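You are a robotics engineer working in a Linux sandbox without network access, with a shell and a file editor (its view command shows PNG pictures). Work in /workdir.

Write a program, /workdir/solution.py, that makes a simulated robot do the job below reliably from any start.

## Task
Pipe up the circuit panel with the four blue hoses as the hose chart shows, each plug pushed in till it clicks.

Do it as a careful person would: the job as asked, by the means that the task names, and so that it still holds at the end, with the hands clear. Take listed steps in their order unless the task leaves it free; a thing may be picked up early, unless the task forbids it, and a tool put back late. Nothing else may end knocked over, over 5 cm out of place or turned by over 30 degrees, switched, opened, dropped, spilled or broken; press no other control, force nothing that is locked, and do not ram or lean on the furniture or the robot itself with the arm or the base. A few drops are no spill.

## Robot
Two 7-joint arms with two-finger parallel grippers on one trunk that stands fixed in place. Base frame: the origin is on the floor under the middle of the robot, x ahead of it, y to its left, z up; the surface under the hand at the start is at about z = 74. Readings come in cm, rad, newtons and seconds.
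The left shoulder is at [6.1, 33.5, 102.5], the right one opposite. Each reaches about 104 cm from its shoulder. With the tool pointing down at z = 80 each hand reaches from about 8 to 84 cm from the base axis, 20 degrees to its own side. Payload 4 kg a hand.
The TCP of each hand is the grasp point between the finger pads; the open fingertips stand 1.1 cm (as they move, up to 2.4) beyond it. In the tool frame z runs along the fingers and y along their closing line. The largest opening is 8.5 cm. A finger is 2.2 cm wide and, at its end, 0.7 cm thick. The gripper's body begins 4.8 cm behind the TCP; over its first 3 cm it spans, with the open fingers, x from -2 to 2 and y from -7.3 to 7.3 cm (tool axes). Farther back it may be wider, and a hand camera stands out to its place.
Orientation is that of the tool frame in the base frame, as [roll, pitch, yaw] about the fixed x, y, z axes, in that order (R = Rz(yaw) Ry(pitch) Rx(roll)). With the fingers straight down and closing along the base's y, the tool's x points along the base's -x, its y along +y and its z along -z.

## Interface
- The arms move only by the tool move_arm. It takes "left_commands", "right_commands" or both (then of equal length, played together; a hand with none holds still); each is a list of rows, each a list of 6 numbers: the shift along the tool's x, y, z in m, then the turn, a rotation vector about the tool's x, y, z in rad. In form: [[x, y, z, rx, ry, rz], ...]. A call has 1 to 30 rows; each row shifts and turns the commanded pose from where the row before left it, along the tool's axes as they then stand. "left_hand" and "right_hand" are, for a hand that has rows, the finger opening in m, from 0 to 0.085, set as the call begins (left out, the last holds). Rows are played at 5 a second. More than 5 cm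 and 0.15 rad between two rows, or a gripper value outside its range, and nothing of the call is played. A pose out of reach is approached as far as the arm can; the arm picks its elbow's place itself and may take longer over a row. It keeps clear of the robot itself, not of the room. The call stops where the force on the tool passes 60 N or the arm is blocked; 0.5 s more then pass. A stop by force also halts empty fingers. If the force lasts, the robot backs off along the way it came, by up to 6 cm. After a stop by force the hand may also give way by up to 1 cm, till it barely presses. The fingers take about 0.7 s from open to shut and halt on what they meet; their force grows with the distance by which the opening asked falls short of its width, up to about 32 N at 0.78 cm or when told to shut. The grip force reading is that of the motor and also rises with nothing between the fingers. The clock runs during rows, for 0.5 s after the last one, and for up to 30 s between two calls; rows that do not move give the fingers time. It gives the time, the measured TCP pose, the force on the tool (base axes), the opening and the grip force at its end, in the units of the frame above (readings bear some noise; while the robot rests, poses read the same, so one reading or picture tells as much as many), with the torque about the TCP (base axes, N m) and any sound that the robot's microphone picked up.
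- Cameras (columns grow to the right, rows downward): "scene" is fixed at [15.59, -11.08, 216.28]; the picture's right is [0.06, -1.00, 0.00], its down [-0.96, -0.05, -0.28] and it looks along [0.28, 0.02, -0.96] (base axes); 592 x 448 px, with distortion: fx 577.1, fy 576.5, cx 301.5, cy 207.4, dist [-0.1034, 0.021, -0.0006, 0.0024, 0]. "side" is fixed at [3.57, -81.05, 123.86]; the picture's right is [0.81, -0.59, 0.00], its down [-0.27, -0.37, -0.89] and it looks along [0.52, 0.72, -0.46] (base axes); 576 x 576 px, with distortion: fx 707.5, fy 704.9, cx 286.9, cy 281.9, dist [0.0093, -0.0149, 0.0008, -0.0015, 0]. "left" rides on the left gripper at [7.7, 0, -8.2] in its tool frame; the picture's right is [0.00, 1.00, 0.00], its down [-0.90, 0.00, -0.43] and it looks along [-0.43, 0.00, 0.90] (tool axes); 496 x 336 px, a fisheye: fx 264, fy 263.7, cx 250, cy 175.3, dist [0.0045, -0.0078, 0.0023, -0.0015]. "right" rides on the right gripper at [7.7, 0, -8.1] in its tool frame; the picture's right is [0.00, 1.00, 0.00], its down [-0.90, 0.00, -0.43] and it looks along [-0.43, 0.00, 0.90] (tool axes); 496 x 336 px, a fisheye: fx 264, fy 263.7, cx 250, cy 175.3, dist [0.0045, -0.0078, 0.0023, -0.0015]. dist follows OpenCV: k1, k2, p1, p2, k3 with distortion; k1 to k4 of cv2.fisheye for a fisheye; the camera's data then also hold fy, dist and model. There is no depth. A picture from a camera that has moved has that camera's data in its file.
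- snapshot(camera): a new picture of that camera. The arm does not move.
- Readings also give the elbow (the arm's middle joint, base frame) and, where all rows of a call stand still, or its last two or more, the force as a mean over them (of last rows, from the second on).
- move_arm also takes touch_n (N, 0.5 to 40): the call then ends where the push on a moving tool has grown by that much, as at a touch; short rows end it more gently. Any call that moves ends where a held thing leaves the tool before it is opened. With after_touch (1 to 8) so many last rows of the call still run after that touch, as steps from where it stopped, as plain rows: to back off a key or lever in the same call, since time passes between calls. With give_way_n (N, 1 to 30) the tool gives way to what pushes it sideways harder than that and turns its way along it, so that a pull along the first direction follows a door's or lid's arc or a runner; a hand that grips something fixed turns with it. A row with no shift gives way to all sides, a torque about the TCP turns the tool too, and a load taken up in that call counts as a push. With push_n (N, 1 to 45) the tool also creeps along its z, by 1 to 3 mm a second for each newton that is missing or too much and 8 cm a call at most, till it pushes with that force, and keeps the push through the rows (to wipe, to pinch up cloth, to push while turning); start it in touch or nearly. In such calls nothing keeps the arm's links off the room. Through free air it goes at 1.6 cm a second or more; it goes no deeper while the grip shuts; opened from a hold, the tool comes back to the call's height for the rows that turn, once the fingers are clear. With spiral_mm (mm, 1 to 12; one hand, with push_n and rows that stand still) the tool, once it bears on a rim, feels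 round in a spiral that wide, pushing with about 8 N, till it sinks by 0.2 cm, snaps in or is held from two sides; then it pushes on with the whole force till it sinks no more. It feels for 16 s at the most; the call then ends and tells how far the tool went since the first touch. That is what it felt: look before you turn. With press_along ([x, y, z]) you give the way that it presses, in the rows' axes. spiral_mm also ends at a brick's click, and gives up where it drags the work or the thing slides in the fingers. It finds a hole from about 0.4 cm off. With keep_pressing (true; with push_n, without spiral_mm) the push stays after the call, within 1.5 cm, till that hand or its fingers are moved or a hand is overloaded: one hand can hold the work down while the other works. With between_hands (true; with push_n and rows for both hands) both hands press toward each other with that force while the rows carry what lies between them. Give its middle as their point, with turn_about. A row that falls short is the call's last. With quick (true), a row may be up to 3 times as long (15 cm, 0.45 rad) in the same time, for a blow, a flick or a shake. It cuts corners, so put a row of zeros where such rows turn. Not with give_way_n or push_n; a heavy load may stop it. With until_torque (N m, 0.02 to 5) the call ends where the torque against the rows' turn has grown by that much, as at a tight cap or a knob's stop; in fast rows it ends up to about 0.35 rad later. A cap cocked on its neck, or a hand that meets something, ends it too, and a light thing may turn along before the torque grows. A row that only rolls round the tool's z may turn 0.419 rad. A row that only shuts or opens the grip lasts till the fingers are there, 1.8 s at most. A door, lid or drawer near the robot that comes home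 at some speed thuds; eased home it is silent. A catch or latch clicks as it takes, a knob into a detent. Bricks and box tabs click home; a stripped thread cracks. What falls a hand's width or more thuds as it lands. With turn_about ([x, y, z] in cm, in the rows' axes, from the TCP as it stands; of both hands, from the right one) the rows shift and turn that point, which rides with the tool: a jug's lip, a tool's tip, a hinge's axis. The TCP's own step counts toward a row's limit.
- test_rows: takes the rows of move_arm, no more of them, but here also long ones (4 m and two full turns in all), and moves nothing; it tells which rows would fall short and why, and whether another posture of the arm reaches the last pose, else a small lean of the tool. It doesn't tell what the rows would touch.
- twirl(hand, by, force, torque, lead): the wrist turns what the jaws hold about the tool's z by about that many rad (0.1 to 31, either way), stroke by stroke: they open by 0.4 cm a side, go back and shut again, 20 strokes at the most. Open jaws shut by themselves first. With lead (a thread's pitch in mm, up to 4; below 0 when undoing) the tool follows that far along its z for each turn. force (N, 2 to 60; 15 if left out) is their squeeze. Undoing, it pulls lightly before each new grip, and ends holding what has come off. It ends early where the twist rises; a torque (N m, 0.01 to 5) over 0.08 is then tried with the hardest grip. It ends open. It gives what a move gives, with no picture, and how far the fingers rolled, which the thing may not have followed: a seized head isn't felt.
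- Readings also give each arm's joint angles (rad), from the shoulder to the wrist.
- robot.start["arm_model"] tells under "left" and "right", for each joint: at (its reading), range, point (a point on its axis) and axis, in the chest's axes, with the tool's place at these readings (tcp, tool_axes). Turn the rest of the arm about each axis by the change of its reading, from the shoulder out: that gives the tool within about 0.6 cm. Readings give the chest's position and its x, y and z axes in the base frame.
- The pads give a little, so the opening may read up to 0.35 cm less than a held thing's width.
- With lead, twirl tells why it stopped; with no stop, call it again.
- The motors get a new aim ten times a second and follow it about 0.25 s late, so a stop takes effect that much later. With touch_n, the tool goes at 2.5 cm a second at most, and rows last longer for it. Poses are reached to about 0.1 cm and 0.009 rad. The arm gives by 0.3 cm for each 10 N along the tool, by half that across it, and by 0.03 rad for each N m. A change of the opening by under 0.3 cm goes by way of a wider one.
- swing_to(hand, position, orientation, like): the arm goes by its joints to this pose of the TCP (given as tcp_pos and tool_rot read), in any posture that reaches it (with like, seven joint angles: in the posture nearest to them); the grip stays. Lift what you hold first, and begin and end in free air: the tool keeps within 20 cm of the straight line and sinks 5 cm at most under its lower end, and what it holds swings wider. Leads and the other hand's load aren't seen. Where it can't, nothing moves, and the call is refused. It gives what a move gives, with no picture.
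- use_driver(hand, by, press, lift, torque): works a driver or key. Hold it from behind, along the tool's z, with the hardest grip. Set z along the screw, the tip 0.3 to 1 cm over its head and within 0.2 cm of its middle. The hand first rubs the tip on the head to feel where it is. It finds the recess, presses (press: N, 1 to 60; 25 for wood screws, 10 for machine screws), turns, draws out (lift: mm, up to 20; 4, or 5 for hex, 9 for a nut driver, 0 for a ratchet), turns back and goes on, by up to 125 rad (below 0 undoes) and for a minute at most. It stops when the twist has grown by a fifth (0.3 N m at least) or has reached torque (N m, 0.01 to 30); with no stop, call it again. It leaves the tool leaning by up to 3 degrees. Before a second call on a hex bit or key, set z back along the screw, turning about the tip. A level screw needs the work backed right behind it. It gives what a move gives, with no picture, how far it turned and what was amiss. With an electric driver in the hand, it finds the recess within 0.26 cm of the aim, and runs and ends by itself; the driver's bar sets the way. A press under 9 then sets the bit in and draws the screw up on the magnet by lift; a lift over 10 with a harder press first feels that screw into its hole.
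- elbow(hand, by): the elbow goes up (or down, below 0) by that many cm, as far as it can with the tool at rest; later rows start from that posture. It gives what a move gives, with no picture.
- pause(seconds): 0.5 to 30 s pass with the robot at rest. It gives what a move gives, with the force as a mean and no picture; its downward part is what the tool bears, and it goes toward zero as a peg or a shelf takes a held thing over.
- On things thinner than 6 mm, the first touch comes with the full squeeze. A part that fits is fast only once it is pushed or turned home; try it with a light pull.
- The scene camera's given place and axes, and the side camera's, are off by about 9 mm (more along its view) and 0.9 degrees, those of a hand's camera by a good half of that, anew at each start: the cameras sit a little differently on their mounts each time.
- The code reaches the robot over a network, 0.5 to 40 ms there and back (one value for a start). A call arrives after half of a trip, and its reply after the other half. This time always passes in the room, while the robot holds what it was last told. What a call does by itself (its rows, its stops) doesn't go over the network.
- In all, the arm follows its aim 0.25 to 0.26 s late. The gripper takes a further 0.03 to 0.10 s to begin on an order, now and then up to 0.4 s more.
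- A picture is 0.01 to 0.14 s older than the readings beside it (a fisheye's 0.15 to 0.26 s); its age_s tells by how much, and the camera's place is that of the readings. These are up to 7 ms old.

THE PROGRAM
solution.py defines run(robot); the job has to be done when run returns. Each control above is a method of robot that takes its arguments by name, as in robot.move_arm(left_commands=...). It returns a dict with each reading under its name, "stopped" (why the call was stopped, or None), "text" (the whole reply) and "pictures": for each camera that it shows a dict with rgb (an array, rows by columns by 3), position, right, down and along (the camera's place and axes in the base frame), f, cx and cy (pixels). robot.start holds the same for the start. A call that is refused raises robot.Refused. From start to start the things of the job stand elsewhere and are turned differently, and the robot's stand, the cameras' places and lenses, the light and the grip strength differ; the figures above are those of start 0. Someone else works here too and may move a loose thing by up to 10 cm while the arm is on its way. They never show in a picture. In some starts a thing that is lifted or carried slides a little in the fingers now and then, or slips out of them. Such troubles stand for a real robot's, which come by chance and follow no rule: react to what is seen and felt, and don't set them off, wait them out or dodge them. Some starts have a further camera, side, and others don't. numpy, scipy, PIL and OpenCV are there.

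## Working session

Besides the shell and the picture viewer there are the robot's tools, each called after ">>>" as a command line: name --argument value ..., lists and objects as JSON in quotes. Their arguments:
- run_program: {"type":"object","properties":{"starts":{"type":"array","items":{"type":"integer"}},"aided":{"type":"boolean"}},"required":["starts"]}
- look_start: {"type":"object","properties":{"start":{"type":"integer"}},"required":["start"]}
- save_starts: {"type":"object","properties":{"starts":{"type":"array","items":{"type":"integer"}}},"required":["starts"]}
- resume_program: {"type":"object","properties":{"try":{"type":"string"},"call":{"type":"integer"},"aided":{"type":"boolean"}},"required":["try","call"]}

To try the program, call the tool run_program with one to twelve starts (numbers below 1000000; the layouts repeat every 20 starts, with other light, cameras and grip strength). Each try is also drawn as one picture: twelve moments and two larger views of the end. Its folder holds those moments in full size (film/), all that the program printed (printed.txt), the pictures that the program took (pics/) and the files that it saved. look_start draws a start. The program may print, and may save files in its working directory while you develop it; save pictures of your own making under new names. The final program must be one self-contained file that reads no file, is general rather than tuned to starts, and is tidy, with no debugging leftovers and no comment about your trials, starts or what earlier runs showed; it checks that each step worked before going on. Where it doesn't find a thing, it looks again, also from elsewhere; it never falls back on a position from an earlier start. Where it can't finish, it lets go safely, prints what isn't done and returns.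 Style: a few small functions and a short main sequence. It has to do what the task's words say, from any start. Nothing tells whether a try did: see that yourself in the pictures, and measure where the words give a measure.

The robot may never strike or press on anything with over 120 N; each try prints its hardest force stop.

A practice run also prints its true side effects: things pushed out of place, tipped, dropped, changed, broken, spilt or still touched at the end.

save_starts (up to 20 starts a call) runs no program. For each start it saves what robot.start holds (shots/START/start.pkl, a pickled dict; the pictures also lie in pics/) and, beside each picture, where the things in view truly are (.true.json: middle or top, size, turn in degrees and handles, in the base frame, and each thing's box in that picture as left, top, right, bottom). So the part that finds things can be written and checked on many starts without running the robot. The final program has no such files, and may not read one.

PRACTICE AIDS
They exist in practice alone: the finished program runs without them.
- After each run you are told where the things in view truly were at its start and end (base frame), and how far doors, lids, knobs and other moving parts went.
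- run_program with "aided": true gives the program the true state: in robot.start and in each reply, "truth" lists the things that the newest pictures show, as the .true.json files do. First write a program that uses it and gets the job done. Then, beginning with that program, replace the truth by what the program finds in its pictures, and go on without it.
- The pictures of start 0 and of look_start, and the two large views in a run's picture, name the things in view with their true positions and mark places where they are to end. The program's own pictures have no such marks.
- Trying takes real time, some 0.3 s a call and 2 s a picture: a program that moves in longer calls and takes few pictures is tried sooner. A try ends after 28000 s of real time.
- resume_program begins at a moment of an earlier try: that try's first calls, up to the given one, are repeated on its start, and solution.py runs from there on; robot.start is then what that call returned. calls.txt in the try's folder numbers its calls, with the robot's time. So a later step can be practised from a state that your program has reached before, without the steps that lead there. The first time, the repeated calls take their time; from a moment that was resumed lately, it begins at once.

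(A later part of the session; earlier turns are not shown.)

View /workdir/v/m.png

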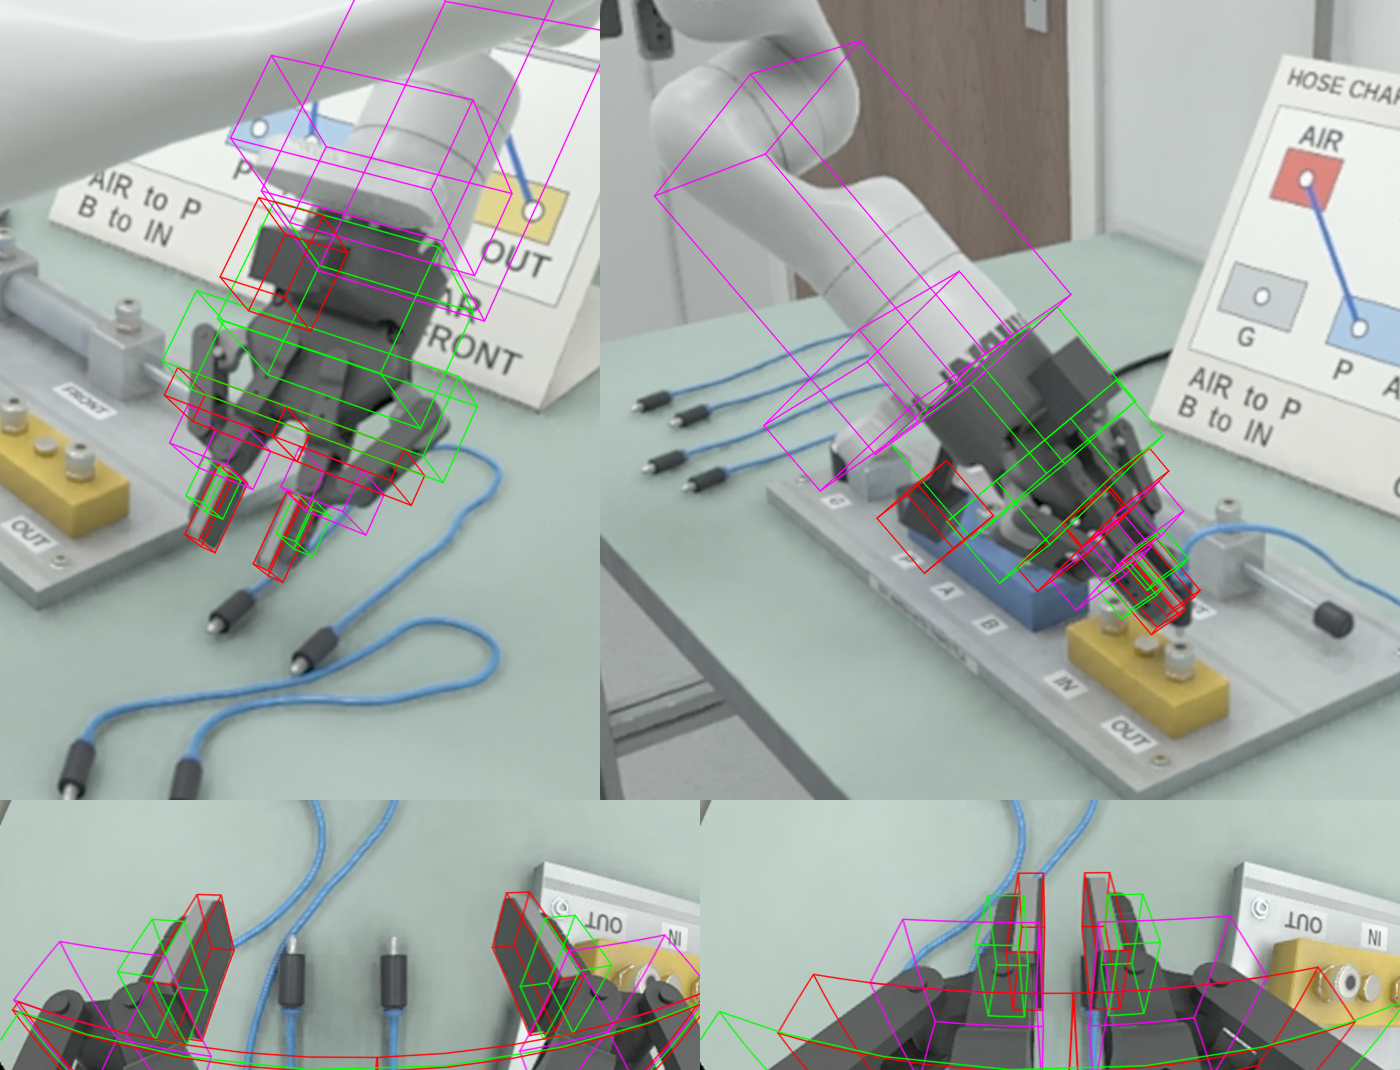

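```bash
cd /workdir; mkdir -p src; cat > src/a_base.py <<'EOF'
import itertools

import cv2
import numpy as np
from scipy.optimize import least_squares
from scipy.spatial import cKDTree
from scipy.spatial.transform import Rotation

UP = np.array([0.0, 0.0, 1.0])
TABLE_Z = 74.0
SIDE = {"left": 1, "right": -1}
CAMERA_IN_TOOL = np.array([7.7, 0.0, -8.2])


class Trouble(Exception):
    """A step did not work out; the hand has to be freed and the step tried anew."""


# ---------------------------------------------------------------- geometry

def unit(v):
    return v / (np.linalg.norm(v, axis=-1, keepdims=True) + 1e-12)


def turn(axis, degrees):
    return Rotation.from_euler(axis, degrees, degrees=True).as_matrix()


def tool_axes(yaw, lean):
    """Fingers down, then leaned toward the camera's side and turned about the vertical."""
    return turn("z", yaw) @ np.diag([-1.0, 1.0, -1.0]) @ turn("y", lean)


def grid(*axes):
    return np.stack(np.meshgrid(*axes, indexing="ij"), -1)


class View:
    """One picture with its camera; `mount` is the correction of the camera's given place."""

    def __init__(self, picture, mount=None):
        self.picture = picture
        self.rgb = picture["rgb"]
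        self.mount = np.zeros(6) if mount is None else mount
        u, _, vt = np.linalg.svd(np.array([picture[k] for k in ("right", "down", "along")], float).T)
        self.given = np.array(picture["position"], float), u @ vt

    def place(self, mount=None):
        mount = self.mount if mount is None else mount
        p, R = self.given
        return p + R @ mount[:3], R @ Rotation.from_rotvec(mount[3:]).as_matrix()

    def project(self, points, mount=None):
        p, R = self.place(mount)
        x, y, z = np.moveaxis((points - p) @ R, -1, 0)
        k = self.picture["dist"]
        if self.picture["model"] == "fisheye":
            r = np.hypot(x, y) + 1e-9
            angle = np.minimum(np.arctan2(r, z), 1.6)
            scale = angle * np.polyval([k[3], k[2], k[1], k[0], 1], angle ** 2) / r
            u, v = x * scale, y * scale
        else:
            x, y = (np.clip(c / np.maximum(z, 1e-3), -1.2, 1.2) for c in (x, y))
            r2 = x * x + y * y
            scale = np.polyval([k[4], k[1], k[0], 1], r2)
            u = x * scale + 2 * k[2] * x * y + k[3] * (r2 + 2 * x * x)
            v = y * scale + 2 * k[3] * x * y + k[2] * (r2 + 2 * y * y)
        return np.stack([self.picture["f"] * u + self.picture["cx"], self.picture["fy"] * v + self.picture["cy"]], -1)

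    def sample(self, image, points, outside=0.0):
        """The values of a map of this picture at points of the room."""
        uv = self.project(points).astype(np.float32).reshape(-1, 2)
        rows = np.resize(uv, (len(uv) // 1000 + 1, min(len(uv), 1000), 2))
        values = cv2.remap(image, rows[..., 0], rows[..., 1], cv2.INTER_LINEAR, borderValue=(outside,) * 4)
        return values.reshape(-1, *image.shape[2:])[:len(uv)].reshape(*points.shape[:-1], *image.shape[2:])


# ---------------------------------------------------------------- arms

class Chain:
    """The kinematics of one arm, for many sets of joint angles at once."""

    def __init__(self, start, name):
        model = start["arm_model"][name]
        origin, axes = np.array(start["chest position"]), np.array(start["chest axes"])
        self.at, self.range = np.array(model["at"]), np.array(model["range"])
        self.point, self.axis = np.array(model["point"]) @ axes + origin, unit(np.array(model["axis"]) @ axes)
        self.tcp, self.tool = np.array(model["tcp"]) @ axes + origin, (np.array(model["tool_axes"]) @ axes).T

    def forward(self, q):
        """TCP, tool axes, and a point and the direction of each joint's axis."""
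        R, t = np.tile(np.eye(3), (len(q), 1, 1)), np.zeros((len(q), 3))
        points, axes = [], []
        for point, axis, angle in zip(self.point, self.axis, (q - self.at).T):
            points.append(R @ point + t)
            axes.append(R @ axis)
            R = R @ Rotation.from_rotvec(angle[:, None] * axis).as_matrix()
            t = points[-1] - R @ point
        return R @ self.tcp + t, R @ self.tool, np.stack(points, 1), np.stack(axes, 1)

    def step(self, q, p, R, damping=1e-3):
        """The least joint motion toward a pose, and how far off the pose was."""
        tcp, tool, points, axes = self.forward(q)
        twist = Rotation.from_matrix(R @ tool.transpose(0, 2, 1)).as_rotvec()
        error = np.concatenate([(p - tcp) / 30, twist], 1)
        J = np.concatenate([np.cross(axes, tcp[:, None] - points) / 30, axes], 2)
        dq = (J @ np.linalg.solve(J.transpose(0, 2, 1) @ J + damping * np.eye(6), error[..., None]))[..., 0]
        return q + dq / np.maximum(1, np.abs(dq).max(1, keepdims=True) / 0.5), np.linalg.norm(error, axis=1)

    def margin(self, q):
        """How far the joints are from their stops, and the elbow from being stretched."""
        return np.minimum(np.minimum(q - self.range[:, 0], self.range[:, 1] - q).min(-1), q[..., 3] - 0.25)

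    def postures(self, p, R, near):
        """Elbow-up postures that reach a pose, with the elbow in many places."""
        q = np.array([near] + [[0.5 * s, 0.7, s, 1.4, -0.5 * s, 1.4, roll]
                               for s in np.linspace(-1.8, 1.8, 13) for roll in (-2.2, 0, 2.2)])
        for _ in range(25):
            q, error = self.step(q, p, R)
        q = (q + np.pi) % (2 * np.pi) - np.pi
        found = []
        for posture in q[(error < 2e-3) & (self.margin(q) > 0.1) & (q[:, 1] > 0) & (q[:, 5] > 0.15)]:
            if all(np.abs(posture - other).max() > 0.2 for other in found):
                found.append(posture)
        return np.array(found).reshape(-1, 7)


def rows_through(poses, step):
    """Rows for move_arm that lead in straight pieces from the first pose through the others."""
    rows = []
    for (p0, R0), (p1, R1) in zip(poses, poses[1:]):
        twist = Rotation.from_matrix(R0.T @ R1).as_rotvec()
        n = int(max(np.linalg.norm(p1 - p0) / step, np.linalg.norm(twist) / 0.14)) + 1
        for i in range(n):
            R = R0 @ Rotation.from_rotvec(twist * i / n).as_matrix()
            rows.append(np.r_[(p1 - p0) @ R / (100 * n), twist / n].tolist())
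    return rows


class Hand:
    """One arm with its gripper and camera."""

    def __init__(self, robot, name):
        self.robot, self.name, self.side = robot, name, SIDE[name]
        self.chain = Chain(robot.start, name)
        self.mount = np.zeros(6)
        self.reply = robot.start
        self.heard = []

    def read(self, what):
        return np.array(self.reply[f"{self.name}_{what}"], float)

    def pose(self):
        return self.read("tcp_pos"), Rotation.from_euler("xyz", self.read("tool_rot")).as_matrix()

    def note(self, reply):
        self.reply = reply
        self.heard += [line for line in reply["text"].splitlines() if line.startswith("heard")]
        return reply["stopped"]

    def play(self, rows, width=None, **options):
        """Plays the rows; returns why they were stopped, if they were."""
        if width is not None:
            options[f"{self.name}_hand"] = width / 100
        for i in range(0, len(rows), 30):
            stopped = self.note(self.robot.move_arm(**{f"{self.name}_commands": rows[i:i + 30]}, **options))
            if stopped:
                return stopped
        return None

    def go(self, *poses, step=4.5, rest=0, **options):
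        return self.play(rows_through([self.pose(), *poses], step) + [[0] * 6] * rest, **options)

    def rest(self, rows=1, **options):
        self.play([[0] * 6] * rows, **options)

    def swing(self, posture):
        p, R = (x[0] for x in self.chain.forward(posture[None])[:2])
        return self.note(self.robot.swing_to(hand=self.name, position=p.tolist(), like=posture.tolist(),
                                             orientation=Rotation.from_matrix(R).as_euler("xyz").tolist()))

    def look(self):
        return View(self.robot.snapshot(camera=self.name)["pictures"][self.name], self.mount)
EOF
cat > src/b_panel.py <<'EOF'


# ---------------------------------------------------------------- the panel
# Panel axes: origin on the table under port A, x toward the chart, y toward the gauge.

PORTS = {"AIR": (10.7, 15.3, 6.65), "REAR": (11.0, 3.3, 7.25), "FRONT": (11.0, -9.7, 7.25), "G": (0.2, 15.3, 5.85),
         "P": (0, 5, 6.25), "A": (0, 0, 6.25), "B": (0, -5, 6.25), "IN": (0, -13, 5.65), "OUT": (0, -19, 5.65)}
PARTS = {"plate": (5.1, -1.2, 11.2, 22.0, 1.25), "air": (10.7, 15.3, 2.2, 2.8, 4.85), "valve": (0, 0, 2.0, 7.5, 4.45),
         "throttle": (0, -16, 1.8, 5.0, 3.85), "coil": (0, 8.7, 1.5, 1.2, 4.1), "gauge": (0.2, 17, 1.8, 3.2, 4.1),
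         "rear": (11, 3.3, 1.6, 1.6, 5.45), "front": (11, -9.7, 1.6, 1.6, 5.45), "barrel": (11, -3.2, 1.2, 5, 4.8),
         "rod": (11, -15, 0.4, 4, 3.9), "knob": (11, -19.3, 0.9, 1.2, 4.4)}  # middle, half sizes, height


def chroma(rgb):
    """Redness and blueness against green, which hardly depend on the brightness."""
    log = np.log(rgb.astype(np.float32) + 8)
    return log[..., 0] - log[..., 1], log[..., 2] - log[..., 1]


def block_colours(rgb):
    """Maps of what is red, blue and yellow."""
    red, blue = chroma(rgb)
    return np.stack([(red > 0.5) & (blue > -0.45), (blue > 0.22) & (red < -0.25),
                     (blue < -0.42) & (red > -0.05) & (red < 0.45)], -1).astype(np.float32)


def panel_roughly(views):
    """(x, y, z, yaw) of the panel from its three coloured blocks, or None."""
    floor = grid(np.arange(15, 75, 0.5), np.arange(-50, 50, 0.5), [TABLE_Z + 4.4])[:, :, 0]
    colours = np.max([view.sample(block_colours(view.rgb), floor) for view in views], 0)
    around = grid(*[np.arange(-48, 49) * 0.5] * 2)
    best, found = 0.35, None
    for yaw in range(-30, 31, 2):
        local, score = around @ turn("z", yaw)[:2, :2], 0
        for k, part in enumerate(("air", "valve", "throttle")):
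            beyond = (np.abs(local - PARTS[part][:2]) - PARTS[part][2:4]).max(-1)
            inside, rim = beyond < 0, (beyond >= 0) & (beyond < 2)
            kernel = inside / inside.sum() - rim / rim.sum()
            score = score + cv2.filter2D(colours[..., k], -1, kernel, borderType=cv2.BORDER_CONSTANT) / 3
        if score.max() > best:
            best, found = score.max(), np.r_[floor.reshape(-1, 3)[score.argmax(), :2], TABLE_Z, yaw]
    return found


def on_panel(panel, points):
    return np.asarray(points, float) @ turn("z", panel[3]).T + panel[:3]


def bore_scores(view, port, reach):
    """How much the spots around a port look like a dark bore in a ring, on a grid of 0.04 cm."""
    ticks = np.arange(-round(reach / 0.04) - 14, round(reach / 0.04) + 15) * 0.04
    patch = view.sample(view.rgb.mean(2, dtype=np.float32), port + grid(ticks, ticks, [0])[:, :, 0])
    radius = np.linalg.norm(grid(*[np.arange(-14, 15) * 0.04] * 2), axis=-1)
    ring = np.clip((radius - 0.32) / 0.16 + 0.5, 0, 1).astype(np.float32)
    scores = cv2.matchTemplate(patch, ring, cv2.TM_CCOEFF_NORMED, mask=(radius < 0.56).astype(np.float32))
    return np.where(np.abs(scores) <= 1, scores, 0)


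def peak(scores):
    """The best spot of a score grid as a shift in cm from its middle."""
    i, j = np.unravel_index(scores.argmax(), scores.shape)
    near = np.maximum(scores - scores.max() + 0.1, 0)[max(i - 4, 0):i + 5, max(j - 4, 0):j + 5]
    spots = grid(np.arange(len(near)) + max(i - 4, 0), np.arange(near.shape[1]) + max(j - 4, 0))
    return np.r_[(np.average(spots, (0, 1), near) - len(scores) // 2) * 0.04, 0]


def sight_ports(view, ports, reach):
    """The pixels of the bores that a view shows, by the number of the port."""
    shift = peak(sum(cv2.dilate(np.maximum(bore_scores(view, port, reach), 0) ** 4, np.ones((7, 7))) for port in ports))
    sights = {}
    for i, port in enumerate(ports + shift):
        scores = bore_scores(view, port, 0.5)
        if scores.max() > 0.88 and scores[2:-2, 2:-2].max() == scores.max():
            sights[i] = view.project(port + peak(scores))
    return sights
EOF
cat > dev/hook.py <<'EOF'


# ---- dev hook
import pickle as _pk, time as _tm
class _Rec:
    def __init__(s, robot):
        s._r=robot; s.start=robot.start; s.Refused=robot.Refused; s.log=[('start',{},robot.start)]; s.t0=_tm.time()
    def __getattr__(s,name):
        f=getattr(s._r,name)
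        def call(**k):
            try: r=f(**k)
            except s.Refused as e:
                print(f'#{len(s.log)} {name} REFUSED',e); s.log.append((name,k,{'refused':str(e)})); raise
            s.log.append((name,k,r))
            extra=[l for l in r['text'].splitlines() if l.startswith(('heard','the '))]
            if r.get('stopped') or extra: print(f'#{len(s.log)-1} t={r.get("time_s")} {name}',(r.get('stopped') or '')[:90],extra)
            return r
        return call
_run=run
def run(robot):
    np.set_printoptions(precision=2,suppress=True,linewidth=170)
    rec=_Rec(robot)
    try: _run(rec)
    finally:
        print('real time',round(_tm.time()-rec.t0),'cpu',round(_tm.process_time()))
        _pk.dump(rec.log,open('log.pkl','wb'))
EOF
cat > dev/exp4.py <<'EOF'

def aim(hand, cam, yaw, lean, swing=True):
    R=tool_axes(yaw,lean); p=np.array(cam)-R@CAMERA_IN_TOOL
    q0=hand.read('joint angles'); Q=hand.chain.postures(p,R,q0)
    cost=np.abs(Q-q0).sum(1)*0.3+np.abs(Q[:,2]+0.7)+4*np.maximum(0,0.4-hand.chain.margin(Q))+2*(Q[:,6]<-1)
    q=Q[cost.argmin()]; t=hand.reply['time_s']
    if swing: hand.swing(q)
    else: hand.go((p,R))
    q1=hand.read('joint angles'); t1=hand.reply['time_s']; p1=hand.pose()[0]
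    hand.rest()
    print(hand.name,len(Q),'dq',np.abs(q-q0).max().round(2),'dt',round(t1-t,1),'q',q,'qerr',q1-q,'perr',p1-p,hand.pose()[0]-p)
def run(robot):
    hands=[Hand(robot,n) for n in SIDE]
    panel=panel_roughly([View(robot.start['pictures'][c]) for c in ('scene','left','right')]); print(panel)
    def side(h,k):
        s=h.side
        cam,yaw,lean=[((-8,26*s,40),0,12),((12,34*s,38),0,14),((2,16*s,38),70*s,0)][k]
        aim(h,on_panel(panel,cam),yaw,lean); h.look()
    for h in hands: side(h,1)
    for h in hands:
        s=h.side
        for cam,yaw,lean in [((1,-1,34),0,5),((3,-9*s,26),70*s,0),((-8,3*s,24),10*s,-25),((8,6*s,30),-25*s,22),((-12,0,30),0,-50)]:
            aim(h,on_panel(panel,cam),yaw,lean); h.look()
        side(h,2); side(h,0)
EOF
cat src/a_base.py src/b_panel.py dev/exp4.py dev/hook.py > solution.py
python3 - <<'EOF'
import pickle,time,numpy as np
exec(open('/workdir/solution.py').read())
class R: pass
for s in (0,8,11):
    r=R(); r.start=pickle.load(open(f'/workdir/shots/{s}/start.pkl','rb'))
    t=time.time(); panel=panel_roughly([View(r.start['pictures'][c]) for c in ('scene','left','right')]); print(panel,time.time()-t)
    for n in SIDE:
        h=Hand(r,n); s=h.side; o=[]
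        for cam,yaw,lean in [((1,-1,34),0,5),((3,-9*s,26),70*s,0),((-8,3*s,24),10*s,-25),((8,6*s,30),-25*s,22),((-12,0,30),0,-50),((-8,26*s,40),0,12),((12,34*s,38),0,14),((2,16*s,38),70*s,0)]:
            Rr=tool_axes(yaw,lean); t=time.time(); o.append(len(h.chain.postures(on_panel(panel,cam)-Rr@CAMERA_IN_TOOL,Rr,h.read('joint angles'))))
        print(o,time.time()-t)
EOF
```

```text
[46.5 -7.  74.  -2. ] 0.18864750862121582
[11, 12, 11, 0, 11, 9, 0, 11] 0.009317159652709961
[9, 13, 14, 0, 14, 8, 0, 15] 0.010130167007446289
[36.  9. 74.  2.] 0.1828632354736328
[10, 13, 15, 8, 12, 8, 8, 13] 0.009466171264648438
[13, 12, 12, 4, 10, 13, 6, 11] 0.009337663650512695
[36.5 -6.5 74.   0. ] 0.18503880500793457
[12, 12, 12, 5, 10, 13, 8, 11] 0.007465839385986328
[10, 13, 15, 7, 12, 8, 7, 15] 0.009551525115966797
```

```bash
cd /workdir; python3 - <<'EOF'
s=open('dev/exp4.py').read()
s=s.replace("""    R=tool_axes(yaw,lean); p=np.array(cam)-R@CAMERA_IN_TOOL
    q0=hand.read('joint angles'); Q=hand.chain.postures(p,R,q0)
""","""    for less in (0,8,16,24,32):
        R=tool_axes(yaw,lean-less); p=np.array(cam)-R@CAMERA_IN_TOOL
        q0=hand.read('joint angles'); Q=hand.chain.postures(p,R,q0)
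        if len(Q) and hand.chain.margin(Q).max()>0.25: break
""")
open('dev/exp4.py','w').write(s)
EOF
cat src/a_base.py src/b_panel.py dev/exp4.py dev/hook.py > solution.py
```

```text
(no output)
```

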